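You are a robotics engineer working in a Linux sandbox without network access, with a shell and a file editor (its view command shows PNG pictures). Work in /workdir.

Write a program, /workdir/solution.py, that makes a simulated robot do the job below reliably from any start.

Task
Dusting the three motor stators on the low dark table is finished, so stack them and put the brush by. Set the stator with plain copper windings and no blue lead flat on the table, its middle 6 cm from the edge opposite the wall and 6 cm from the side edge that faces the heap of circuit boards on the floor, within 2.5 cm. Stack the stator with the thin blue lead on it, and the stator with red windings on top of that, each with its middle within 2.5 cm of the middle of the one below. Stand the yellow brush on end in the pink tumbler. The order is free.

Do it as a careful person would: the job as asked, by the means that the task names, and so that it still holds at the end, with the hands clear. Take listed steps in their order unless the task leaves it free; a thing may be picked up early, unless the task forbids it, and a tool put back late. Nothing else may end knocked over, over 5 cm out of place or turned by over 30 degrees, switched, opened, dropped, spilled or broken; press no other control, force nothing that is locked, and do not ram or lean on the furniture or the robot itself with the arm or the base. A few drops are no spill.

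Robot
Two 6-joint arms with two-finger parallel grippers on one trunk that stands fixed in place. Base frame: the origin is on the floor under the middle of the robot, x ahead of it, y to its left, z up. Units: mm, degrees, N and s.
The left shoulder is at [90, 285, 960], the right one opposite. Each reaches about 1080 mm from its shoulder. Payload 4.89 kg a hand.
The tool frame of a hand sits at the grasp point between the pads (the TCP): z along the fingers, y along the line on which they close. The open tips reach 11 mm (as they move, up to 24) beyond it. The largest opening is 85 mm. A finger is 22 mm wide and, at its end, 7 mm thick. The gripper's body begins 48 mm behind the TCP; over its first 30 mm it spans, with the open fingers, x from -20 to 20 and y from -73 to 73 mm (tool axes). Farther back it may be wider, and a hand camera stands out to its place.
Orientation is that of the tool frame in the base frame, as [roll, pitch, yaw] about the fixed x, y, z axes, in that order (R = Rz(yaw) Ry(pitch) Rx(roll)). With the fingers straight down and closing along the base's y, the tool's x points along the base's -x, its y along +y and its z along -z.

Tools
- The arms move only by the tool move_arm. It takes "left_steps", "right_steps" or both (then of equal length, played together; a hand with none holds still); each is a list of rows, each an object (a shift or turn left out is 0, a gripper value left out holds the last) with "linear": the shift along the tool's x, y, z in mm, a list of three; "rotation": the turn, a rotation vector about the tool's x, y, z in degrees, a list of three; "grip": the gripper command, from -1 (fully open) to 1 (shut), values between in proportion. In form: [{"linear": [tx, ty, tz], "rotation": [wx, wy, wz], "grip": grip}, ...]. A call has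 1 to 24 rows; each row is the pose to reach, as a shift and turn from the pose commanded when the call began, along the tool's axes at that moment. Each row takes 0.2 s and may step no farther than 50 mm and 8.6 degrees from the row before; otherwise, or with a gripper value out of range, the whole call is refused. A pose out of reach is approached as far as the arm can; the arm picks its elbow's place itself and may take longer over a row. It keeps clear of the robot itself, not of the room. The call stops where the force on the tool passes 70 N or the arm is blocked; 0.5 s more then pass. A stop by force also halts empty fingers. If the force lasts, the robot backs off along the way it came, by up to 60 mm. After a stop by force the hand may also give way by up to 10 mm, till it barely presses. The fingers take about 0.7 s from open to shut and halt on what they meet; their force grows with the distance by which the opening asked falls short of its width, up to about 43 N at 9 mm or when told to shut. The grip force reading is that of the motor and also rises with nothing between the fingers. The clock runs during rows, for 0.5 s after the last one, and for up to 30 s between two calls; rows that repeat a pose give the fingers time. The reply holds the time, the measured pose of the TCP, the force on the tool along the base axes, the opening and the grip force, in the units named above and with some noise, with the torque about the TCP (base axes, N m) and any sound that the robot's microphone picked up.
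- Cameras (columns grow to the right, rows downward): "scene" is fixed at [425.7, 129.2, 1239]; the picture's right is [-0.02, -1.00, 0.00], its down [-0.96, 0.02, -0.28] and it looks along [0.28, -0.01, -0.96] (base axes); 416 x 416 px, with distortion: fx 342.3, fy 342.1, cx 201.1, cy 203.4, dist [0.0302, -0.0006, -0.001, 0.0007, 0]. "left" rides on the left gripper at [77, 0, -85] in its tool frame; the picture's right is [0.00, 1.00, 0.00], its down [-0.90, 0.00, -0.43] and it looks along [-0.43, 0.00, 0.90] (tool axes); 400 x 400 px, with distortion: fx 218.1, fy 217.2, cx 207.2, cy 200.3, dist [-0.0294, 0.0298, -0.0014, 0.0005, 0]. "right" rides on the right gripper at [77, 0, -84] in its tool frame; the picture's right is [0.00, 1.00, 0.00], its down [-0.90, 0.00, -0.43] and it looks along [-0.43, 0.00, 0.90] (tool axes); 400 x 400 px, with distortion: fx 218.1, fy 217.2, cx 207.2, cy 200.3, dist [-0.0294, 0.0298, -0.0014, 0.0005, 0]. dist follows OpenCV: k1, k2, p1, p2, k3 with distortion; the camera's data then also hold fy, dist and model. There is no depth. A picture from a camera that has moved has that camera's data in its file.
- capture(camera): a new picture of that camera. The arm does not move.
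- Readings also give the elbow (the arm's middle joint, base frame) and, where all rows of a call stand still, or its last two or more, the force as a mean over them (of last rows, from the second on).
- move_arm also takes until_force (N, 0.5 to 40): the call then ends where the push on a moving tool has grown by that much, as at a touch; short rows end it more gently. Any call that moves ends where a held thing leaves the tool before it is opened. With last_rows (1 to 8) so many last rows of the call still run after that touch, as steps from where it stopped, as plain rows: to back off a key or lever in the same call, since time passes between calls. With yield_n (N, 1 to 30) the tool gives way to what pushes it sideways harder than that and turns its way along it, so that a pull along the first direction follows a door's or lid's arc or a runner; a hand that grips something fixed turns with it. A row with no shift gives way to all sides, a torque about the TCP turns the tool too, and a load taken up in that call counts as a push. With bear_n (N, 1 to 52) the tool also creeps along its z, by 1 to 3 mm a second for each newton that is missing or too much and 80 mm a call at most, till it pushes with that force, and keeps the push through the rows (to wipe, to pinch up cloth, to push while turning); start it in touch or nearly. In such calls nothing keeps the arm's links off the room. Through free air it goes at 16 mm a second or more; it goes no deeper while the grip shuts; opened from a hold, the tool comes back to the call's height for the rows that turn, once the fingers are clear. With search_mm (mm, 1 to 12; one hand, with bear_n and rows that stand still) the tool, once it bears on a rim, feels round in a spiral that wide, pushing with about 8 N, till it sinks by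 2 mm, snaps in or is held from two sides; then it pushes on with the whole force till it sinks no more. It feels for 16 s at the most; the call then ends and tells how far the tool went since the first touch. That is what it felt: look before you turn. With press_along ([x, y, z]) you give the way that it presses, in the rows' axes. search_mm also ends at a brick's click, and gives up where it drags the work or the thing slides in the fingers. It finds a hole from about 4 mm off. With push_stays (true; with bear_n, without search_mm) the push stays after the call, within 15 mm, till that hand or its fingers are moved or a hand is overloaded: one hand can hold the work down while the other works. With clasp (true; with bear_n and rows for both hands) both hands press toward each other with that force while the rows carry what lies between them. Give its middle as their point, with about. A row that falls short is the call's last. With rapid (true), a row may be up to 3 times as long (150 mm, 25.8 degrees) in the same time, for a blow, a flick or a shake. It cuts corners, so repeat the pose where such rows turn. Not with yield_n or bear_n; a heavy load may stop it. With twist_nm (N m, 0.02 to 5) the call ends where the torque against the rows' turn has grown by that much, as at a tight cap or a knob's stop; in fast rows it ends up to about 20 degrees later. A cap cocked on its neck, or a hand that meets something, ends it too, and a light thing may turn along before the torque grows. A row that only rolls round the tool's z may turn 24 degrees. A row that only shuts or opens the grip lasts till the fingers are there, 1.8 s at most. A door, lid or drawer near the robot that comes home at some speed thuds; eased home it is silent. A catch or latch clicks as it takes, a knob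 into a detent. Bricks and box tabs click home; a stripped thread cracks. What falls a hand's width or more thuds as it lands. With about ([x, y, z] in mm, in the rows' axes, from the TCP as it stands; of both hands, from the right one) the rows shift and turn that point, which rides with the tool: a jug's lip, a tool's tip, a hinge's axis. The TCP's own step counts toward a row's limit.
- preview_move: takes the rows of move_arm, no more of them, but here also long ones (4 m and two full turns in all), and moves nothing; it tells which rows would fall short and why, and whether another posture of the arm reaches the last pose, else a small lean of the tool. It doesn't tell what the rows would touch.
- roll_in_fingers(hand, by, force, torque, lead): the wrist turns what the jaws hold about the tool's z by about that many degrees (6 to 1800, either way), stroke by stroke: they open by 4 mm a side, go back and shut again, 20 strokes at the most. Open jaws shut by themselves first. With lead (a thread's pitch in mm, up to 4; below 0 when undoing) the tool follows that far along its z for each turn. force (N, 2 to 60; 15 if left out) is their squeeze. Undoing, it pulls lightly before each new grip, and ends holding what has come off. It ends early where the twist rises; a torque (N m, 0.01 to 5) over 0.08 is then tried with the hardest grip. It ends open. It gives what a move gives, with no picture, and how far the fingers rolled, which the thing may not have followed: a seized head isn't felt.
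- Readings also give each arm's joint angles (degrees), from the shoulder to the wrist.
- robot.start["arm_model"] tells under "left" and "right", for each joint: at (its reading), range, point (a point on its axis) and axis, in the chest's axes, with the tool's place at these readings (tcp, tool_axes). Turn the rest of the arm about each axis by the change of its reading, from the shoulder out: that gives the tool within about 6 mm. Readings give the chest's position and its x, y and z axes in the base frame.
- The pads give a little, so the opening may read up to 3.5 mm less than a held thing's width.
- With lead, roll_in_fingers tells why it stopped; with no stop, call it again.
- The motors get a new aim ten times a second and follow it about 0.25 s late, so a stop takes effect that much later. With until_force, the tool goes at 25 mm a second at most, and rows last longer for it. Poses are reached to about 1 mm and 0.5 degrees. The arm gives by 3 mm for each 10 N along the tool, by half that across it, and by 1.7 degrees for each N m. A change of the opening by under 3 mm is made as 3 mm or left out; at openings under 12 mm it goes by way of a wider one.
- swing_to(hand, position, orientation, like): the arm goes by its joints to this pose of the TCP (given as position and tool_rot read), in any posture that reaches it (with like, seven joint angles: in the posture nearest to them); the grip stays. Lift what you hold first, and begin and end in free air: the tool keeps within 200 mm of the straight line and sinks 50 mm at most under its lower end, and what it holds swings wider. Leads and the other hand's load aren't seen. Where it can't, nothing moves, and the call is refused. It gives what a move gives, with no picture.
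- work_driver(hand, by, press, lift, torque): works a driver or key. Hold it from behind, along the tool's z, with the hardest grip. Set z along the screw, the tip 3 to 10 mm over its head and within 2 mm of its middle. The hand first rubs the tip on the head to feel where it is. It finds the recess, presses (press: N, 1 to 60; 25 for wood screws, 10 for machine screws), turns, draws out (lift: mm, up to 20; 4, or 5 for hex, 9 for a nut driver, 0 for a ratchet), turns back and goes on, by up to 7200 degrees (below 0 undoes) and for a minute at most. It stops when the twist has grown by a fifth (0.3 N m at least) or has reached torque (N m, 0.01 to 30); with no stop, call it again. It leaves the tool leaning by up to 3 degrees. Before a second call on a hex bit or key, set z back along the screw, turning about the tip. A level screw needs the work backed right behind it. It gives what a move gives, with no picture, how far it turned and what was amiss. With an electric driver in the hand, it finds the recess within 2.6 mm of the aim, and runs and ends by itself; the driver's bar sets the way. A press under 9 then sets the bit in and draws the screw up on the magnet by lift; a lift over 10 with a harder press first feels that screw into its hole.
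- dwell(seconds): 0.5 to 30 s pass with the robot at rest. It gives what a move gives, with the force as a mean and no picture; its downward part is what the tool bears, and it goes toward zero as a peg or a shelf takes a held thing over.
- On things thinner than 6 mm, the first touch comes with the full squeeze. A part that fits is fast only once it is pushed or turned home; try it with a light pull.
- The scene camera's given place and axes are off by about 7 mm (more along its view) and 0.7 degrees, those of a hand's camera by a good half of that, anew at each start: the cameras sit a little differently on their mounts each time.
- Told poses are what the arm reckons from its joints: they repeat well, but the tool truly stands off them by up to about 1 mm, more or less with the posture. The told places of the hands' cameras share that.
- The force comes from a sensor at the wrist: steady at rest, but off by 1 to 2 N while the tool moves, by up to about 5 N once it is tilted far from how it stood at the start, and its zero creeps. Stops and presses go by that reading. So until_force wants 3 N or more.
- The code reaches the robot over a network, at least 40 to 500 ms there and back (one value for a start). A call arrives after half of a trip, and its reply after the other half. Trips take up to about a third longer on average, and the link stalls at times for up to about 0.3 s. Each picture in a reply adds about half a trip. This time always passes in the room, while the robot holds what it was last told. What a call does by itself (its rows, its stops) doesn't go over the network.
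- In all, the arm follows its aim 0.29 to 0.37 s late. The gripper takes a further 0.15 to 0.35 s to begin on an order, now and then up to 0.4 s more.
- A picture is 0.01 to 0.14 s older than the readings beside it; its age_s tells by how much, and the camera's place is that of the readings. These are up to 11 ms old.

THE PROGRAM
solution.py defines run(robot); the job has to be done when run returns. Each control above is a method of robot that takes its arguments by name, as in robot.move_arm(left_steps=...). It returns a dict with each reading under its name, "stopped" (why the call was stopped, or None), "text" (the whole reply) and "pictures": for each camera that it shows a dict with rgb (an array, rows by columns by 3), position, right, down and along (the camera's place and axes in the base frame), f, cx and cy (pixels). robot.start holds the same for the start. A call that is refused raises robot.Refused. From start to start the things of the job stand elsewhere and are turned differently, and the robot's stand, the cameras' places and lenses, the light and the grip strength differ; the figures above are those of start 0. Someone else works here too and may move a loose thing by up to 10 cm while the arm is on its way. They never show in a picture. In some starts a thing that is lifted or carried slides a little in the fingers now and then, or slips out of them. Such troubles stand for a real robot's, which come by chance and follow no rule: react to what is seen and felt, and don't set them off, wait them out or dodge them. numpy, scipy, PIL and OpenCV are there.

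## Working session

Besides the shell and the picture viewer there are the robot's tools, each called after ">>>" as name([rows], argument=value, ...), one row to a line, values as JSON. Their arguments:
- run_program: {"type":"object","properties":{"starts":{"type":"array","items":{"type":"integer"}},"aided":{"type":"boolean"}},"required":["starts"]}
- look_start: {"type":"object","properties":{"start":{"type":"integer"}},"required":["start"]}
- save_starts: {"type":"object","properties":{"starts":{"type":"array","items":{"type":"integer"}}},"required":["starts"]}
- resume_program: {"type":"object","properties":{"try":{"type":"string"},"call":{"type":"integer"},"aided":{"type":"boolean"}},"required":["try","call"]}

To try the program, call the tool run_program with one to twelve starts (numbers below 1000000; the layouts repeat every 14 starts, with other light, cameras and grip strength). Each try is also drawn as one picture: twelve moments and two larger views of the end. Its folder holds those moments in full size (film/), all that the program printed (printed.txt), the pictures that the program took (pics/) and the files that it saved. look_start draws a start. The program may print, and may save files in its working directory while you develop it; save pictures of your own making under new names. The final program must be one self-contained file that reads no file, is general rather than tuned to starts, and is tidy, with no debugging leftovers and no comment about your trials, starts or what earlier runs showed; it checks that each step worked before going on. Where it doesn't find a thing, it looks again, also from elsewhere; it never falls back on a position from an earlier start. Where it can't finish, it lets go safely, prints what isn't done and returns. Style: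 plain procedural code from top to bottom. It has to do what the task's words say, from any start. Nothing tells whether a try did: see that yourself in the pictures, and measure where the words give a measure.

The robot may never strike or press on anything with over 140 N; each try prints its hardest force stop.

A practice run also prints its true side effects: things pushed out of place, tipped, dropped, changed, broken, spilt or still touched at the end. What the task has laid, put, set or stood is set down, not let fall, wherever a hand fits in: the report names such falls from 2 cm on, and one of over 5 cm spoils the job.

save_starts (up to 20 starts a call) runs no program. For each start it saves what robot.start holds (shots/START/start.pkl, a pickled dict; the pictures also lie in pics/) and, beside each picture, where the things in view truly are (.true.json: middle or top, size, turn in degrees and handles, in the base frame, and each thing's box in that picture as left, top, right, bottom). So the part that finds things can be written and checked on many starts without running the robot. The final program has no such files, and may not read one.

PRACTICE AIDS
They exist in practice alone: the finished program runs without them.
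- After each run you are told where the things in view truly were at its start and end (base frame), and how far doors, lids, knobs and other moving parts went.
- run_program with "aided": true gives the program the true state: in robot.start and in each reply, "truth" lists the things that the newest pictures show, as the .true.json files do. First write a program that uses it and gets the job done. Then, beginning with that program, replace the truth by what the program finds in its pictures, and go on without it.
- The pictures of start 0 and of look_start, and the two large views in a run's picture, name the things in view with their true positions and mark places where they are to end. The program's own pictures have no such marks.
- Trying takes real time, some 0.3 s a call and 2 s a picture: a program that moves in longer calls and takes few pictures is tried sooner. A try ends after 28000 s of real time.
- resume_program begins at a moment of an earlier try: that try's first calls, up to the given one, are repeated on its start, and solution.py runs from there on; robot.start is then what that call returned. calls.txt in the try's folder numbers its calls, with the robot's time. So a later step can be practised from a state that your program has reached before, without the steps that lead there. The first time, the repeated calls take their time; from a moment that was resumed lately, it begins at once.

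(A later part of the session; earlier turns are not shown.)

```bash
cd /workdir; cat runs/010_start2/notes.txt | cut -c1-220; cat runs/010_start2/printed.txt | tail -20; wc -l src/*.py
```

```text
scene [870.0 -17.0 398.0] 0.72 0.00 [540.9 133.7 306.4 12.1 0.9] 0.78 ((red [724.3 223.9 333.7] 28.5 0.78 0.20 0.00) (copper [643.6 -7.4 340.3] 30.3 0.72 0.06 0.00) (blue [739.4 18.1 338.4] 27.1 0.65 0.03 0.45))
brush plan left 34.0 [32.0 7.0 50.0] -33.3 8
brush hover [4.4 0.4 -0.2] 0.87
upright [30.1 7.3 52.7] 0.71
over cup [30.0 7.6 54.7] 0.71 [-3.0 0.0 0.0] 0.51 -33.3 8
in [875.2 -20.4 437.9] [876.7 -20.6 439.2] 424.8 stopped in row 10 (left hand): the force on the tool changed
scene [870.0 -19.0 398.0] 0.68 0.50 [763.1 247.6 327.5 -51.5 5.7] 0.36 ((red [724.2 223.9 333.5] 28.4 0.79 0.20 0.00) (copper [643.9 -6.8 341.2] 30.4 0.74 0.06 0.00) (blue [739.2 18.3 339.3] 26.8 0.65 0.03 0.38))
scene [872.0 -21.0 398.0] 0.68 0.50 [759.1 248.1 335.6 -57.1 18.6] 0.37 ((red [727.0 222.4 331.9] 28.9 0.80 0.20 0.00) (copper [646.1 -9.6 340.3] 30.6 0.74 0.05 0.00) (blue [742.6 16.0 336.6] 27.2 0.67 0.03 0.57))
inspect copper [644.1 -5.5 344.3] 0.80 300.0 34 0.24
plan left 0.00 [644.1 -5.5 332.0] [180.0 0.0 -146.0] 84 [591.7 1.3 377.0] 345.0 34.0
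hover [-0.2 0.4 0.0]
around [-1.1 -2.4 0.0]
slide [5.7 0.0 -18.5] [0.2 0.0 -1.4] 0.94
slide [5.7 0.0 -18.5] [0.7 0.0 -1.1] 0.92
down [591.7 1.3 332.0] [592.1 1.4 333.6] stopped in row 13 (left hand): the force on the tool changed
scene [870.0 -19.0 398.0] 0.68 0.50 [758.7 250.5 335.1 -54.3 18.5] 0.35 ((red [724.1 223.8 333.5] 28.6 0.78 0.20 0.00) (copper [589.9 2.8 342.2] 30.2 0.73 0.07 0.00) (blue [739.5 18.4 339.8] 26.6 0.67 0.03 0.45))
inspect blue [739.4 18.2 338.0] 0.73 300.0 82 0.32
plan left 6.39 [739.4 18.2 332.0] [-180.0 0.0 -98.0] 78 [642.9 70.6 377.0] 345.0 52.0
hover [0.1 3.7 0.0]
around [-1.7 -1.1 0.0]
slide [7.1 0.0 -13.7] [1.7 0.0 -2.3] 0.78
slide [7.1 0.0 -13.7] [1.4 0.0 -1.3] 0.74
below [-0.2 -0.0 0.0]
down [589.7 2.8 380.0] [589.7 2.8 381.7] stopped in row 14 (left hand): the force on the tool changed
scene [870.0 -19.0 398.0] 0.67 0.50 [759.0 250.4 333.8 -53.6 17.5] 0.35 ((red [724.2 224.0 333.8] 28.4 0.78 0.20 0.00) (blue [587.5 0.5 385.5] 26.4 0.63 0.03 0.25))
inspect red [724.3 223.2 334.2] 0.84 300.0 52 0.42
plan left 5.19 [724.3 223.2 332.0] [-180.0 0.0 -128.0] 78 [640.5 68.3 377.0] 345.0 52.0
hover [-0.8 0.5 0.0]
around [-0.8 0.6 0.0]
slide [2.4 0.0 -3.0] [0.9 0.0 -1.4] 0.80
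slide [2.4 0.0 -3.0] [1.1 0.0 -2.0] 0.81
below [1.2 1.5 0.0]
down [588.7 2.0 425.0] [589.6 2.0 428.0] stopped in row 14 (left hand): the force on the tool changed
scene [870.0 -19.0 398.0] 0.67 0.50 [756.0 249.7 337.7 -58.4 21.2] 0.35 ((red [589.3 1.0 426.5] 27.9 0.71 0.20 0.09))
scene [872.0 -21.0 398.0] 0.67 0.50 [915.5 -34.1 402.3 -18.2 11.3] 0.31 ((red [591.4 -1.2 424.5] 28.6 0.74 0.20 0.21))
scene [870.0 -19.0 398.0] 0.69 0.50 [762.5 249.0 330.9 -50.9 11.1] 0.35 ((red [589.5 0.9 426.8] 28.1 0.68 0.19 0.09))
scene [872.0 -21.0 398.0] 0.73 0.62 [759.1 247.8 335.2 -57.9 17.8] 0.38 ((red [591.7 -0.9 426.3] 28.4 0.72 0.20 0.04))
   95 src/a_base.py
  139 src/b_arm.py
  161 src/c_pic.py
   24 src/collect.py
  203 src/d_find.py
   92 src/e_look.py
  163 src/f_plan.py
  241 src/g_do.py
   41 src/z_hook.py
 1159 total
```

```bash
cd /workdir; cat src/a_base.py src/b_arm.py src/c_pic.py
```

```text
"""Stack the three stators near the table's corner and stand the brush in the tumbler.

Lengths are in mm, angles in degrees, places in the robot's base frame.
A pose is a pair (position, rotation matrix) of a hand's tool frame.
"""
import itertools

import cv2
import numpy as np
from scipy.optimize import least_squares, minimize
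from scipy.spatial.transform import Rotation

UP = np.array([0.0, 0.0, 1.0])
SIDE = {"left": 1, "right": -1}
CAMERA_ON_TOOL = np.array([77.0, 0.0, -85.0])
FULL_GAP = 85.0

TABLE_SIDE = 400.0
TABLE_HEIGHT = 300.0
FROM_EDGES = 60.0
TRAVEL_HEIGHT = TABLE_HEIGHT + 220
TUMBLER_HEIGHT = 98.0
TUMBLER_RADIUS = 33.0
BRUSH_LENGTH = 160.0
BRUSH_OUTLINE = ((0, 16, 40, 70, 90, 128, 140, 160), (2, 7, 8.5, 6.5, 12.5, 13, 15, 14))  # half width along it, from the tail
BRUSH_GRIP = 32.0  # from the tail

# From the bottom of the stack up. Heights are over the stator's underside: of its top, of the middle of its
# upper ring of windings, of the core's upper face and of the seat that it offers the next stator.
STATORS = {
    "copper": {"width": 62, "top": 52, "ring": 44, "core": 37, "seat": 48, "radius": 30.4, "bolts": 36.5, "redness": 0.05},
    "blue": {"width": 56, "top": 48, "ring": 37, "core": 34, "seat": 45, "radius": 27.0, "bolts": 33.0, "redness": 0.03},
    "red": {"width": 56, "top": 38, "ring": 34, "core": 28, "seat": 36, "radius": 28.0, "bolts": 33.0, "redness": 0.21},
}
STATOR_GRIP = 32.0  # over the underside
STATOR_CORNER = 41.0  # from its axis


# ---------------------------------------------------------------- geometry

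def rot(axes, degrees):
    return Rotation.from_euler(axes, degrees, degrees=True).as_matrix()


def unit(v):
    return v / max(np.linalg.norm(v), 1e-9)


def heading(degrees):
    a = np.radians(degrees)
    return np.stack([np.cos(a), np.sin(a), 0 * a], -1)


def bearing(v):
    return np.degrees(np.arctan2(v[1], v[0]))


def apart(a, b):
    return np.hypot(a[0] - b[0], a[1] - b[1])


def at_height(p, z):
    return np.array([p[0], p[1], z])


def swing(a, b):
    """The shortest turn from direction a to direction b, as a rotation vector in radians."""
    axis = np.cross(a, b)
    return unit(axis) * np.arctan2(np.linalg.norm(axis), a @ b)


def turn_by(vector):
    return Rotation.from_rotvec(vector).as_matrix()


def downward(yaw, lean=0.0, roll=0.0):
    """Fingers down and leaning toward yaw, closing across it; at roll 0 the camera is behind them."""
    return rot("z", yaw) @ rot("y", -lean) @ np.diag([-1.0, 1.0, -1.0]) @ rot("z", roll)


def finger_tip(gap):
    return np.sqrt(57.5 ** 2 - (gap / 2 - 5.7) ** 2) - 33


def gripper_parts(gap):
    """The gripper as convex parts (arrays of corners) in the tool frame."""
    half, tip = gap / 2, finger_tip(gap)
    parts = [[(x, y, z) for x, z in ((-20, -48), (20, -48), (-38, -75), (38, -75)) for y in (-42, 42)]]
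    for s in (-1, 1):
        parts.append([(x, s * y, z) for x in (-11, 11)
                      for y, z in ((half, tip), (half + 8, tip), (half, tip - 38), (half + 15, tip - 38))])
        parts.append([(x, s * y, z) for x in (-20, 20)
                      for y, z in ((half - 6, tip - 38), (half + 30, tip - 46), (68, -85), (6, -75))])
    return [np.array(part, float) for part in parts]


# ---------------------------------------------------------------- the arms

def pose_of(job, hand):
    reading = job["reading"]
    return np.array(reading[hand + "_position"], float), rot("xyz", reading[hand + "_tool_rot"])


def gap_of(job, hand):
    return job["reading"][hand + "_finger_gap"]


def shoulder(hand):
    return np.array([60.0, 420.0 * SIDE[hand], 960.0])


def posture(hand, pose):
    """The arm's stretch, its shoulder's angle and its last joint's angle at a pose."""
    p, R = pose
    wrist = p - 242 * R[:, 2] - shoulder(hand)
    azimuth = bearing(wrist) + SIDE[hand] * np.degrees(np.arcsin(134 / max(np.hypot(*wrist[:2]), 134)))
    link = unit(np.cross(R[:, 2], heading(azimuth + 90)))
    out, down = (wrist - 100 * link) @ heading(azimuth), 100 * link[2] - wrist[2]
    stretch = np.hypot(out, down)
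    bend = np.arccos(min(1.0, (425 ** 2 + stretch ** 2 - 392 ** 2) / (850 * stretch)))
    roll = np.arctan2(np.cross(R[:, 0], link) @ R[:, 2], -R[:, 0] @ link)
    return stretch, 90 + np.degrees(np.arctan2(down, out) - bend), np.degrees(roll)


def slack(hand, pose):
    """How far inside the arm's reach a pose lies; below 0 it is outside."""
    stretch, lift, roll = posture(hand, pose)
    return min(815 - stretch, 4 * (112 - lift), 3 * (172 - abs(roll)))


def route(hand, start, goals, step, turn):
    """Poses through the goals in even steps, rolling the way that the last joint allows."""
    poses = []
    for goal in goals:
        (p0, R0), (p1, R1) = start, goal
        tip = swing(R0[:, 2], R1[:, 2])
        roll = bearing(((turn_by(tip) @ R0).T @ R1)[:, 0])
        roll += 360 * round((posture(hand, goal)[2] - posture(hand, start)[2] - roll) / 360)
        n = int(max(np.linalg.norm(p1 - p0) / step, np.hypot(roll, np.degrees(np.linalg.norm(tip))) / turn)) + 1
        poses += [(p0 + (p1 - p0) * k / n, turn_by(tip * k / n) @ R0 @ rot("z", roll * k / n)) for k in range(1, n + 1)]
        start = goal
    return poses


def as_rows(start, poses):
    rows, last = [], np.zeros(3)
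    for p, R in poses:
        turn = np.degrees(Rotation.from_matrix(start[1].T @ R).as_rotvec())
        last = turn - 360 * unit(turn) if np.linalg.norm(turn - last) > 180 else turn
        rows.append({"linear": (start[1].T @ (p - start[0])).tolist(), "rotation": last.tolist()})
    return rows


def in_reach(job, hand, goals):
    start = pose_of(job, hand)
    rows = as_rows(start, route(hand, start, goals, 1000, 60))
    try:
        return "every row is in reach" in job["robot"].preview_move(**{hand + "_steps": rows})["text"]
    except job["robot"].Refused:
        return False


def move(job, hand, goal, step=45.0, gap=None, **options):
    """Go straight to a pose. Returns why the arm stopped on the way, or None once it is there."""
    for _ in range(12):
        start = pose_of(job, hand)
        poses = route(hand, start, [goal], step, 8.0) + [goal]
        rows = as_rows(start, poses[:22])
        if gap is not None:
            rows = [dict(row, grip=1 - 2 * gap / FULL_GAP) for row in rows]
        job["reading"] = job["robot"].move_arm(**{hand + "_steps": rows}, **options)
        if job["reading"]["stopped"]:
            return job["reading"]["stopped"]
        p, R = pose_of(job, hand)
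        wanted = poses[len(rows) - 1]
        if np.linalg.norm(p - wanted[0]) > 10 or np.trace(R.T @ wanted[1]) < 2.99:
            break
        if len(poses) <= 23:
            return None
    return "the pose is out of reach"


def set_gap(job, hand, gap):
    job["reading"] = job["robot"].move_arm(**{hand + "_steps": [{"grip": 1 - 2 * gap / FULL_GAP}] * 2})


def travel(job, hand, goal, gap=None):
    """Take an empty hand to a pose by way of the free air over everything on the table."""
    p, R = pose_of(job, hand)
    ways = [(at_height(p, TRAVEL_HEIGHT), R)] if p[2] < TRAVEL_HEIGHT - 10 else []
    ways += [(at_height(goal[0], TRAVEL_HEIGHT), goal[1])] if goal[0][2] < TRAVEL_HEIGHT - 10 else []
    for way in ways + [goal]:
        stopped = move(job, hand, way, gap=gap if pose_of(job, hand)[0][2] > TRAVEL_HEIGHT - 15 else None)
        if stopped:
            return stopped
    return None


def park(job, hand):
    home = np.array([540.0, 450.0 * SIDE[hand], 680.0])
    if np.linalg.norm(pose_of(job, hand)[0] - home) > 20:
        travel(job, hand, (home, downward(0)), FULL_GAP)


def take_turn(job, hand):
    """Clear the table of the other arm."""
    park(job, "left" if hand == "right" else "right")


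def lower(job, hand, expected, lowest, force):
    """Lower the hand gently till it, or what it holds, meets something. Returns why it stopped, or None at the lowest."""
    for _ in range(3):
        p, R = pose_of(job, hand)
        stopped = move(job, hand, (at_height(p, lowest), R), step=1.7, until_force=force)
        z = pose_of(job, hand)[0][2]
        if not touched(stopped) or z < expected + 6 or z > p[2] - 4:
            break
    return stopped


def touched(stopped):
    return bool(stopped) and "left the tool" not in stopped and "reach" not in stopped


def viewpoint(hand, eye, target, yaw):
    """A pose that shows the target clear of the fingers, from the eye or as near it as the arm gets."""
    for pull in range(0, 600, 10):
        place = eye + pull * unit(at_height(shoulder(hand), eye[2]) - eye)
        R = turn_by(swing(-UP, unit(target - place))) @ downward(yaw, -12)
        pose = place - R @ CAMERA_ON_TOOL, R
        if slack(hand, pose) > 20:
            break
    return pose


# ---------------------------------------------------------------- pictures

def project(pic, points):
    d = (np.asarray(points, float) - pic["at"]) @ pic["axes"]
    depth = np.maximum(d[..., 2], 1.0)
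    x, y = np.clip(d[..., 0] / depth, -3, 3), np.clip(d[..., 1] / depth, -3, 3)
    k1, k2, p1, p2, k3 = pic["dist"]
    r2 = np.minimum(x * x + y * y, 3.0)
    g = 1 + r2 * (k1 + r2 * (k2 + r2 * k3))
    u = pic["f"] * (x * g + 2 * p1 * x * y + p2 * (r2 + 2 * x * x)) + pic["cx"]
    v = pic["fy"] * (y * g + p1 * (r2 + 2 * y * y) + 2 * p2 * x * y) + pic["cy"]
    return np.stack([u, v], -1).astype(np.float32)


def sight_lines(pic, pixels):
    """Unit rays through the pixels, in the camera's own axes."""
    lens = np.array([[pic["f"], 0, pic["cx"]], [0, pic["fy"], pic["cy"]], [0, 0, 1]])
    flat = cv2.undistortPoints(np.array(pixels, float).reshape(-1, 1, 2), lens, np.array(pic["dist"], float))[:, 0]
    rays = np.column_stack([flat, np.ones(len(flat))])
    return rays / np.linalg.norm(rays, axis=1, keepdims=True)


def sample(pic, layer, points):
    """A layer of the picture at a two-dimensional array of points in the room."""
    pixels = project(pic, points)
    return cv2.remap(pic[layer], pixels[..., 0], pixels[..., 1], cv2.INTER_LINEAR)


def plane_grid(centre, yaw, half, cell):
    steps = np.arange(-half, half + cell / 2, cell)
    return centre + steps[:, None, None] * heading(yaw) + steps[None, :, None] * heading(yaw + 90)


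def place_camera(pic, mount):
    """Put the camera's told place and axes right by the shift and turn (tool axes) that it has on its mount."""
    told = np.array([pic["right"], pic["down"], pic["along"]], float).T
    tool = pic["tool"][1]
    return dict(pic, at=pic["position"] + tool @ mount[:3], axes=turn_by(tool @ np.radians(mount[3:])) @ told)


def prepare(job, camera, raw):
    """A picture with its camera's place, its logarithm and a mask of what the gripper leaves in sight."""
    pic = dict(raw, camera=camera, tool=pose_of(job, camera) if camera in SIDE else (np.zeros(3), np.eye(3)))
    pic = place_camera(pic, job["mount"].get(camera, np.zeros(6)))
    pic["log"] = np.log(raw["rgb"].astype(np.float32) + 8)
    seen = np.ones(raw["rgb"].shape[:2], np.uint8)
    if camera in SIDE:
        p, R = pic["tool"]
        for part in gripper_parts(gap_of(job, camera)):
            cv2.fillConvexPoly(seen, cv2.convexHull(project(pic, p + part @ R.T).astype(np.int32)), 0)
    pic["seen"] = cv2.erode(seen, np.ones((5, 5), np.uint8), borderValue=0).astype(np.float32)
    return pic


def ramp(x, low, high):
    return np.clip((x - low) / (high - low), 0, 1)


def add_colours(pic, table_colour):
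    """Add layers that tell how much each pixel looks like a material, judged against the table's colour."""
    log = pic["log"] - table_colour
    red, amber = (cv2.GaussianBlur(log[..., i] - log[..., i + 1], (0, 0), 0.6) for i in (0, 1))
    pic.update(light=log.mean(2), red=red, amber=amber,
               copper=ramp(red, 0.08, 0.18) * ramp(amber, 0.03, 0.1) * ramp(amber - red, 0.4, 0.25),
               yellow=ramp(amber - red, 0.3, 0.55) * ramp(red, -0.2, -0.1),
               blue=ramp(amber, -0.2, -0.35), green=ramp(red, -0.3, -0.45) * ramp(amber, -0.1, 0.0))
    pic["brush"] = ramp(amber - red, 0.14, 0.3) * ramp(red, -0.25, -0.15)
    pic["pink"] = ramp(np.hypot(red - 0.02, amber), 0.1, 0.05) * ramp(pic["light"], -0.7, -0.3)
    pic["unlike"] = np.maximum.reduce([ramp(np.hypot(red + 0.02, amber), 0.08, 0.14), ramp(np.abs(pic["light"] - 0.1), 0.4, 0.6)])
    return pic


def table_colour(pics, table):
    grid = plane_grid(table["centre"], table["yaw"], 190, 5)
    return np.median(np.concatenate([sample(pic, "log", grid)[sample(pic, "seen", grid) > 0.9] for pic in pics]), 0)


def blend(pics, layer, points):
    """The layer's mean over the pictures that show each point, and how many do."""
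    seen = [sample(pic, "seen", points) for pic in pics]
    total = sum(sample(pic, layer, points) * weight for pic, weight in zip(pics, seen))
    return total / np.maximum(sum(seen), 0.01), sum(seen)


def mean_at(pics, layer, points, unseen=0.0):
    """The layer's mean over all points and pictures; where none of them is in sight, the value unseen."""
    value, count = blend(pics, layer, points)
    return float((value * count).sum() + unseen) / float(count.sum() + 1)


def shared_features(pics):
    """For each two pictures, the rays to the features that both show."""
    sift, features, pairs = cv2.SIFT_create(contrastThreshold=0.02), {}, []
    for i, pic in enumerate(pics):
        grey = np.uint8(np.clip((pic["log"].mean(2) - 2.5) * 82, 0, 255))
        points, marks = sift.detectAndCompute(grey, cv2.erode(np.uint8(pic["seen"]), np.ones((15, 15), np.uint8)))
        if len(points) > 9:
            features[i] = sight_lines(pic, cv2.KeyPoint_convert(points) - 0.25), marks
    for i, j in itertools.combinations(features, 2):
        matches = cv2.BFMatcher().knnMatch(features[i][1], features[j][1], k=2)
        good = [m for m, second in matches if m.distance < 0.75 * second.distance]
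        pairs.append((i, features[i][0][[m.queryIdx for m in good]], j, features[j][0][[m.trainIdx for m in good]]))
    return pairs


def ray_misses(a, rays_a, b, rays_b):
    """By how many pixels matched rays of two cameras miss each other."""
    rays_a, rays_b, base = rays_a @ a["axes"].T, rays_b @ b["axes"].T, unit(b["at"] - a["at"])
    across_a, across_b = np.cross(base, rays_a), np.cross(base, rays_b)
    return a["f"] * (across_a * rays_b).sum(1) / np.sqrt((across_a ** 2 + across_b ** 2).sum(1) + 1e-9)


def fit_table(pics, centre, yaws, span, cell):
    """The square of the table's size with a dark inside and the clearest edges on all four sides."""
    side, fits = int(round(TABLE_SIDE / cell)), []
    for yaw in yaws:
        grid = plane_grid(centre, yaw, TABLE_SIDE / 2 + span, cell)
        across, along, dark, count = 0, 0, 0, 0.3
        for pic in pics:
            seen = cv2.erode(sample(pic, "seen", grid), np.ones((7, 7), np.uint8))
            image = sample(pic, "log", grid)
            light = image.mean(2, keepdims=True)
            image = cv2.GaussianBlur(cv2.medianBlur(light + 3 * (image - light), 5), (0, 0), 1.0)
            gx, gy = (np.linalg.norm(np.gradient(image, axis=a), axis=2) for a in (0, 1))
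            across = across + seen * np.tanh(np.maximum(gx - 2 * gy, 0) * 6)
            along = along + seen * np.tanh(np.maximum(gy - 2 * gx, 0) * 6)
            dark = dark + seen * (light[..., 0] < np.log(125))
            count = count + seen
        inner = slice(side // 2, -side // 2)
        across = np.sqrt(np.abs(cv2.blur(across / count, (side, 1))[:, inner]))
        along = np.sqrt(np.abs(cv2.blur(along / count, (1, side))[inner]))
        dark = cv2.blur(dark / count, (side, side))[inner, inner]
        score = (across[side:] + across[:-side] + along[:, side:] + along[:, :-side]) / 4 + 0.5 * dark
        i, j = np.unravel_index(score.argmax(), score.shape)
        fits.append({"score": score[i, j], "yaw": yaw, "centre": grid[inner, inner][i, j]})
    return max(fits, key=lambda fit: fit["score"])


def calibrate(pics, table):
    """How a hand's camera sits on its mount, and the table as that camera then sees it.

    Rays to shared features have to meet, and the table's outline has to come out at its size.
    """
    pairs, x, depth = shared_features(pics), np.zeros(5), 0.0

    def placed(x, depth):
        return [place_camera(pic, np.insert(x, 2, depth)) for pic in pics]

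    def misses(x, blur):
        cameras = placed(x, depth)
        miss = np.concatenate([ray_misses(cameras[i], a, cameras[j], b) for i, a, j, b in pairs] + [[]])
        return np.concatenate([np.tanh(miss / blur), x / [8, 8, 1, 1, 1]])

    for blur, depths, yaws in ((5.0, range(-16, 17, 4), (-3, -1.5, 0, 1.5, 3)), (2.0, range(-4, 5, 2), (-0.7, 0, 0.7)),
                               (0.8, (-1, 0, 1), (-0.3, 0, 0.3))):
        x = least_squares(misses, x, args=(blur,)).x
        table, depth = max(((fit_table(placed(x, depth + d), table["centre"], table["yaw"] + np.array(yaws), 50, 2), depth + d)
                            for d in depths), key=lambda fit: fit[0]["score"])
    return np.insert(x, 2, depth), table
```

```bash
cd /workdir; cat src/d_find.py src/e_look.py
```

```text
# ---------------------------------------------------------------- finding things

def circles(centre, radii, count=48):
    return centre + np.array(radii, float)[:, None, None] * heading(np.arange(count) * 360 / count)


def ring_kernel(inner, outer, cell, half):
    ring = np.linalg.norm(plane_grid(np.zeros(3), 0, half, cell), axis=2)
    ring = np.float32((ring >= inner) & (ring <= outer))
    return ring / ring.sum()


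def climb(score, start, step):
    """The nearby maximum of a score."""
    simplex = np.vstack([start, start + np.diag(np.broadcast_to(step, len(start)))])
    result = minimize(lambda x: -score(x), start, method="Nelder-Mead",
                      options={"initial_simplex": simplex, "xatol": 0.2, "fatol": 1e-3})
    return result.x, -result.fun


def ring_score(pics, centre, radius):
    """How well a level ring of windings with this outer radius fits the pictures."""
    return (mean_at(pics, "copper", circles(centre, radius - np.arange(1, 9, 2)))
            - mean_at(pics, "copper", circles(centre, radius + np.arange(1, 9, 2)), 0.5))


def find_rings(pics, centre, half, heights):
    """Centres of the rings of windings that the pictures agree on, the clearest first."""
    inside, outside, needed, scores = ring_kernel(16, 26, 3, 42), ring_kernel(33, 42, 3, 42), min(len(pics), 2), []
    for z in heights:
        copper, count = blend(pics, "copper", plane_grid(at_height(centre, z), 0, half + 42, 3))
        score = cv2.filter2D(copper ** 2 * ramp(count, needed - 1, needed), -1, inside) - cv2.filter2D(copper, -1, outside)
        scores.append(score[14:-14, 14:-14])
    scores, grid, rings = np.array(scores), plane_grid(centre, 0, half, 3), []
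    while scores.max() > 0.3 and len(rings) < 8:
        k, i, j = np.unravel_index(scores.argmax(), scores.shape)
        rings.append(at_height(grid[i, j], heights[k]))
        scores[:, np.linalg.norm(grid - grid[i, j], axis=2) < 45] = 0
    return rings


def find_stators(pics, table):
    """The stators whose upper windings are in sight, told apart by their size, their hue and the blue lead."""
    rings = []
    for guess in find_rings(pics, table["centre"], TABLE_SIDE / 2, TABLE_HEIGHT + np.arange(26, 150, 6)):
        x, score = climb(lambda x: ring_score(pics, x[:3], x[3]), np.append(guess, 28.0), 3.0)
        if score > 0.4 and 23 < x[3] < 35 and all(apart(x, ring["centre"]) > 40 for ring in rings):
            band, round_about = circles(x[:3], (17, 20, 23)), circles(x[:3] + 3 * UP, np.arange(30, 56, 3), 90)
            blue = blend(pics, "blue", round_about)[0]
            rings.append({"centre": x[:3], "radius": x[3], "score": score, "lead": round_about[blue > 0.25], "blueness": blue.mean(),
                          "redness": mean_at(pics, "red", band) - mean_at(pics, "amber", band)})
    rings = sorted(rings, key=lambda ring: -ring["score"])[:3]

    def mismatch(ring, kind):
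        return (((ring["radius"] - STATORS[kind]["radius"]) / 1.5) ** 2 + ((ring["redness"] - STATORS[kind]["redness"]) / 0.04) ** 2
                - 3 * ramp(ring["blueness"], 0.0005, 0.003) * (kind == "blue"))

    kinds = min(itertools.permutations(STATORS, len(rings)), key=lambda kinds: sum(map(mismatch, rings, kinds)))
    return {kind: dict(ring, kind=kind, foot=max(ring["centre"][2] - STATORS[kind]["ring"], TABLE_HEIGHT))
            for ring, kind in zip(rings, kinds)}


def follow_ring(pics, kind, expected, half):
    """The ring of a stator near where it is expected, at the expected height; None if none is there."""
    guesses = find_rings(pics, expected, half, [expected[2]])
    if guesses:
        x, score = climb(lambda x: ring_score(pics, at_height(x, expected[2]), STATORS[kind]["radius"]), guesses[0][:2], 3.0)
        if score > 0.4:
            return at_height(x, expected[2])
    return None


def held_ring(pic, kind, expected):
    """Where the held stator's ring sits in the tool frame, and how well it fits there."""
    p, R = pic["tool"]

    def score(x):
        return ring_score([pic], p + R @ (x[0], 0, x[1]), STATORS[kind]["radius"])

    guesses = [expected[::2] + (across, down) for across in range(-12, 13, 6) for down in range(-6, 31, 6)]
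    x, fit = climb(score, max(guesses, key=score), 3.0)
    return np.array([x[0], 0, x[1]]), fit


def fit_core(pics, centre, reach):
    """The yaw of the core's flats and how sure it is, from the four bolt holes that lie reach from its middle."""
    grid, holes, count = plane_grid(centre, 0, 48, 0.75), 0, 0.01
    for pic in pics:
        light, seen = sample(pic, "light", grid), cv2.erode(sample(pic, "seen", grid), np.ones((9, 9), np.uint8))
        smooth = cv2.GaussianBlur(light, (0, 0), 1.7)
        around = [np.roll(smooth, np.rint(4.6 * heading(a)[:2]).astype(int), (0, 1)) for a in range(0, 360, 45)]
        spot = np.minimum.reduce([around[k] + around[k + 4] for k in range(4)]) / 2 - smooth
        bare = 1 - cv2.GaussianBlur(sample(pic, "copper", grid), (0, 0), 1.5)
        holes, count = holes + seen * bare * np.tanh(np.maximum(spot, 0) * 6), count + seen
    holes, fits = np.sqrt(cv2.GaussianBlur(holes / count, (0, 0), 1.0) + 0.01), {}
    for yaw in range(0, 90, 2):
        corners = np.rint(64 + reach / 0.75 * heading(yaw + 45 + np.arange(4) * 90)[:, :2]).astype(int)
        fits[yaw] = np.mean([holes[i - 7:i + 8, j - 7:j + 8] for i, j in corners], 0).max()
    best = max(fits, key=fits.get)
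    return best, fits[best] - max(fit for yaw, fit in fits.items() if abs((yaw - best + 45) % 90 - 45) > 16)


def find_tumbler(pics, centre, half, cell):
    """The middle of the tumbler's rim at the height of centre: a round edge about a pale inside of the table's hue."""
    margin = int(42 / cell)
    grid, offsets = plane_grid(centre, 0, half + margin * cell, cell), plane_grid(np.zeros(3), 0, margin * cell, cell)
    edges, pale, count = 0, 0, 0.3
    for pic in pics:
        seen = cv2.erode(sample(pic, "seen", grid) * (1 - sample(pic, "brush", grid)), np.ones((3, 3), np.uint8))
        slope = sum(weight * np.dot(np.stack(np.gradient(cv2.GaussianBlur(sample(pic, layer, grid), (0, 0), 1 / cell), cell), -1), [1, 1j]) ** 2
                    for layer, weight in (("light", 1), ("red", 9), ("amber", 9)))
        edges = edges + seen * slope / (np.abs(slope) + 0.02 ** 2)
        pale, count = pale + seen * sample(pic, "pink", grid), count + seen
    rim = ring_kernel(TUMBLER_RADIUS - 3.5, TUMBLER_RADIUS + 1.5, cell, margin * cell)
    rim = rim * np.exp(2j * np.arctan2(offsets[..., 1], offsets[..., 0]))
    roundness = sum(cv2.filter2D(part(edges / count), -1, part(rim)) for part in (np.real, np.imag))
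    score = (roundness * ramp(cv2.filter2D(pale, -1, ring_kernel(0, 28, cell, margin * cell))
                              / cv2.filter2D(count, -1, ring_kernel(0, 28, cell, margin * cell)), 0.1, 0.4))[margin:-margin, margin:-margin]
    i, j = np.unravel_index(score.argmax(), score.shape)
    return grid[i + margin, j + margin], score[i, j]


def clutter_map(pics, table):
    """Where other things lie on the table, on a grid of 2 mm: unlike the bare top in every picture."""
    grid = plane_grid(table["centre"] + 10 * UP, table["yaw"], TABLE_SIDE / 2, 2)
    unlike = np.min([np.maximum(sample(pic, "unlike", grid), 1 - sample(pic, "seen", grid)) for pic in pics], 0)
    return grid[cv2.morphologyEx(unlike, cv2.MORPH_OPEN, np.ones((2, 2), np.uint8)) > 0.5]


def brush_score(pics, tail, along, across):
    """How well the brush's outline, and the yellow part of it, fit the pictures."""
    def strip(stations, share, extra):
        half = np.interp(stations, *BRUSH_OUTLINE)
        return tail + stations[:, None] * along + (np.outer(share, half) + np.array(extra)[:, None])[..., None] * across

    whole, ends = np.arange(18.0, BRUSH_LENGTH, 3), BRUSH_LENGTH + np.arange(2.0, 9, 3)
    middle = ((-0.7, 0, 0.7), (0, 0, 0))
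    outline = (mean_at(pics, "brush", strip(whole, (-1, 0, 1), (1.5, 0, -1.5)))
               - 0.9 * mean_at(pics, "brush", strip(whole, (-1, -1, 1, 1), (-5, -2, 2, 5)))
               - 0.1 * mean_at(pics, "brush", strip(ends, *middle)))
    handle = (mean_at(pics, "yellow", strip(np.r_[17:32, 113:128].astype(float), *middle))
              - mean_at(pics, "yellow", strip(np.r_[1:16, 129:144].astype(float), *middle)))
    return (2 * outline + handle) / 3


def lying_brush(x):
    """Tail, long axis and cross axis for a middle, a yaw and a rise."""
    along = heading(x[3]) * np.cos(np.radians(x[4])) + UP * np.sin(np.radians(x[4]))
    return x[:3] - along * BRUSH_LENGTH / 2, along, heading(x[3] + 90)


def find_lying_brush(pics, table):
    fits = [(None, 0.0)]
    for height in (7, 35, TUMBLER_HEIGHT + 5):
        grid = plane_grid(table["centre"] + height * UP, table["yaw"], TABLE_SIDE / 2 + 100, 2)
        yellow, count = blend(pics, "yellow", grid)
        number, labels, stats, _ = cv2.connectedComponentsWithStats(np.uint8((yellow > 0.55) & (count > 1.5)))
        for label in [k for k in np.argsort(-stats[:, 4])[1:3] if stats[k, 4] > 100]:
            points = grid[labels == label]
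            yaw = bearing(np.linalg.svd(points - points.mean(0), full_matrices=False)[2][0])
            fits += [climb(lambda x: brush_score(pics, *lying_brush(x)), np.append(points.mean(0), (way, 0)), 5.0)
                     for way in (yaw, yaw + 180)]
    return max(fits, key=lambda fit: fit[1])


def standing_brush_score(pics, rim):
    """How clearly all pictures show the brush's handle rising from the tumbler's mouth."""
    places = plane_grid(np.zeros(3), 0, 30, 3).reshape(-1, 3)
    places = places[np.linalg.norm(places, axis=1) <= 30]
    best = 0.0
    for spread in (0.0, 0.008, 0.016):
        lines = rim + np.array([places * (1 + spread * rise) + rise * UP for rise in range(6, 40, 4)])
        shown = [np.maximum(sample(pic, "brush", lines), 0.5 * (1 - sample(pic, "seen", lines))) for pic in pics]
        best = max(best, np.min(shown, 0).mean(0).max())
    return best


def held_brush(x):
    """Tail, long axis and cross axis in the tool frame, for a gripped station, a depth and an angle from the tool's z."""
    along = rot("y", x[2]) @ UP
    return x[1] * UP - x[0] * along, along, np.array([0.0, 1.0, 0.0])


def fit_held_brush(pic, expected):
    p, R = pic["tool"]
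    pic = dict(pic, seen=np.ones_like(pic["seen"]),
               **{layer: cv2.morphologyEx(pic[layer], cv2.MORPH_CLOSE, np.ones((1, 25), np.uint8)) for layer in ("yellow", "brush")})

    def score(x):
        tail, along, across = held_brush(x)
        return brush_score([pic], p + R @ tail, R @ along, R @ across) - ((x[1] - expected[1]) / 35) ** 2

    guesses = [expected + (slide, 0, pivot) for slide in (-20, -10, 0, 10, 20) for pivot in range(-40, 21, 5)]
    return climb(score, max(guesses, key=score), 3.0)


def heap_side(pics, table):
    """1 if the green circuit boards lie on the floor to the table's left, -1 if to its right, 0 if none are seen."""
    green = [blend(pics, "green", plane_grid(at_height(table["centre"] + side * 550 * heading(table["yaw"] + 90), 20),
                                             table["yaw"], 330, 10))[0].mean() for side in (1, -1)]
    return int(np.sign(green[0] - green[1])) if abs(green[0] - green[1]) > 0.005 else 0


# ---------------------------------------------------------------- looking round

def capture(job, camera):
    pic = prepare(job, camera, job["robot"].capture(camera=camera)["pictures"][camera])
    return add_colours(pic, job["colour"][camera]) if camera in job["colour"] else pic


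def facing(hand, target):
    """The tool's yaw at which the arm's last joint is in the middle of its range."""
    return bearing(target - shoulder(hand)) + 10 * SIDE[hand]


def survey(job, hand, centre, skew=0.0):
    """Pictures of the table from all round and, for the camera's sake, two from side by side."""
    take_turn(job, hand)
    ahead = facing(hand, centre)
    views = [(ahead + skew + turn, -115 * heading(ahead + skew + turn) + 410 * UP) for turn in (-125, -45, 45, 125)]
    views[2:2] = [(ahead, side * 130 * heading(ahead + 90) - 60 * heading(ahead) + 320 * UP) for side in (1, -1)]
    if posture(hand, pose_of(job, hand))[2] < 0:
        views.reverse()
    pics = []
    for yaw, eye in views:
        travel(job, hand, viewpoint(hand, centre + eye, at_height(centre + 0.45 * eye, centre[2]), yaw), FULL_GAP)
        pics.append(capture(job, hand))
    return pics


def find_table(job):
    """Find the table, set up both hand cameras on it and work out where the stack goes. Returns the last pictures."""
    pics = [prepare(job, camera, raw) for camera, raw in job["robot"].start["pictures"].items()]
    for _ in range(2):
        table = fit_table(pics, np.array([700.0, 0.0, TABLE_HEIGHT]), range(-20, 21, 4), 400, 5)
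        if table["score"] > 0.75:
            break
        pics = survey(job, "right", table["centre"] + 100 * UP) + survey(job, "left", table["centre"] + 100 * UP)
    sides = 0
    for hand in ("right", "left"):
        for skew in (0, 20, -20):
            pics = survey(job, hand, table["centre"], skew)
            job["mount"][hand], fit = calibrate(pics, table)
            if fit["score"] > 0.85:
                break
        else:
            return None
        table, job["colour"][hand] = fit, table_colour(pics, fit)
        pics = [add_colours(place_camera(pic, job["mount"][hand]), job["colour"][hand]) for pic in pics]
        sides += heap_side(pics, table)
    if not sides:
        return None
    inset = TABLE_SIDE / 2 - FROM_EDGES
    job["table"] = table
    job["goal"] = table["centre"] + inset * (np.sign(sides) * heading(table["yaw"] + 90) - heading(table["yaw"]))
    return pics


def read_scene(job, pics):
    """What the pictures of a survey show."""
    table = job["table"]
    rim, rim_score = find_tumbler(pics, table["centre"] + TUMBLER_HEIGHT * UP, TABLE_SIDE / 2, 2)
    stands = rim_score > 0.35 and standing_brush_score(pics, rim) > 0.6
    brush, brush_fit = find_lying_brush(pics, table)
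    scene = {"pics": pics, "stators": find_stators(pics, table), "clutter": clutter_map(pics, table),
             "rim": rim if rim_score > 0.35 else None, "brush": brush if brush_fit > 0.6 else None}
    scene["brush stands"] = stands and scene["brush"] is None
    note("scene", rim, rim_score, standing_brush_score(pics, rim), brush, brush_fit, [(k, s["centre"], s["radius"], s["score"], s["redness"], s["blueness"] * 100) for k, s in scene["stators"].items()])
    return scene


def inspect_stator(job, scene, stator):
    """Look at a stator from close by for its exact place and the yaw of its flats. None if it is not there."""
    size, centre, pics = STATORS[stator["kind"]], stator["centre"], []
    hand = "left" if slack("left", (centre + 160 * UP, downward(facing("left", centre)))) > -20 else "right"
    take_turn(job, hand)
    for turn in (60, -60, 0):
        yaw = facing(hand, centre) + turn
        travel(job, hand, viewpoint(hand, centre - 50 * heading(yaw) + 220 * UP, centre, yaw))
        pics.append(capture(job, hand))
        if len(pics) > 1:
            centre, score = climb(lambda x: ring_score(pics, x, size["radius"]), stator["centre"], 3.0)
            if score < 0.45:
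                return None
            foot = centre[2] - size["ring"]
            foot = foot if foot > TABLE_HEIGHT + 9 else TABLE_HEIGHT
            yaw, margin = fit_core(pics, at_height(centre, foot + size["core"]), size["bolts"])
            note("inspect", stator["kind"], centre, score, foot, yaw, margin)
            if margin > 0.1:
                break
    lead = circles(centre + 6 * UP, np.arange(30, 58, 2), 120)
    return dict(stator, centre=at_height(centre, foot + size["ring"]), foot=foot, yaw=yaw,
                lead=lead[blend(pics, "blue", lead)[0] > 0.3] if stator["kind"] == "blue" else lead[0, :0])
```

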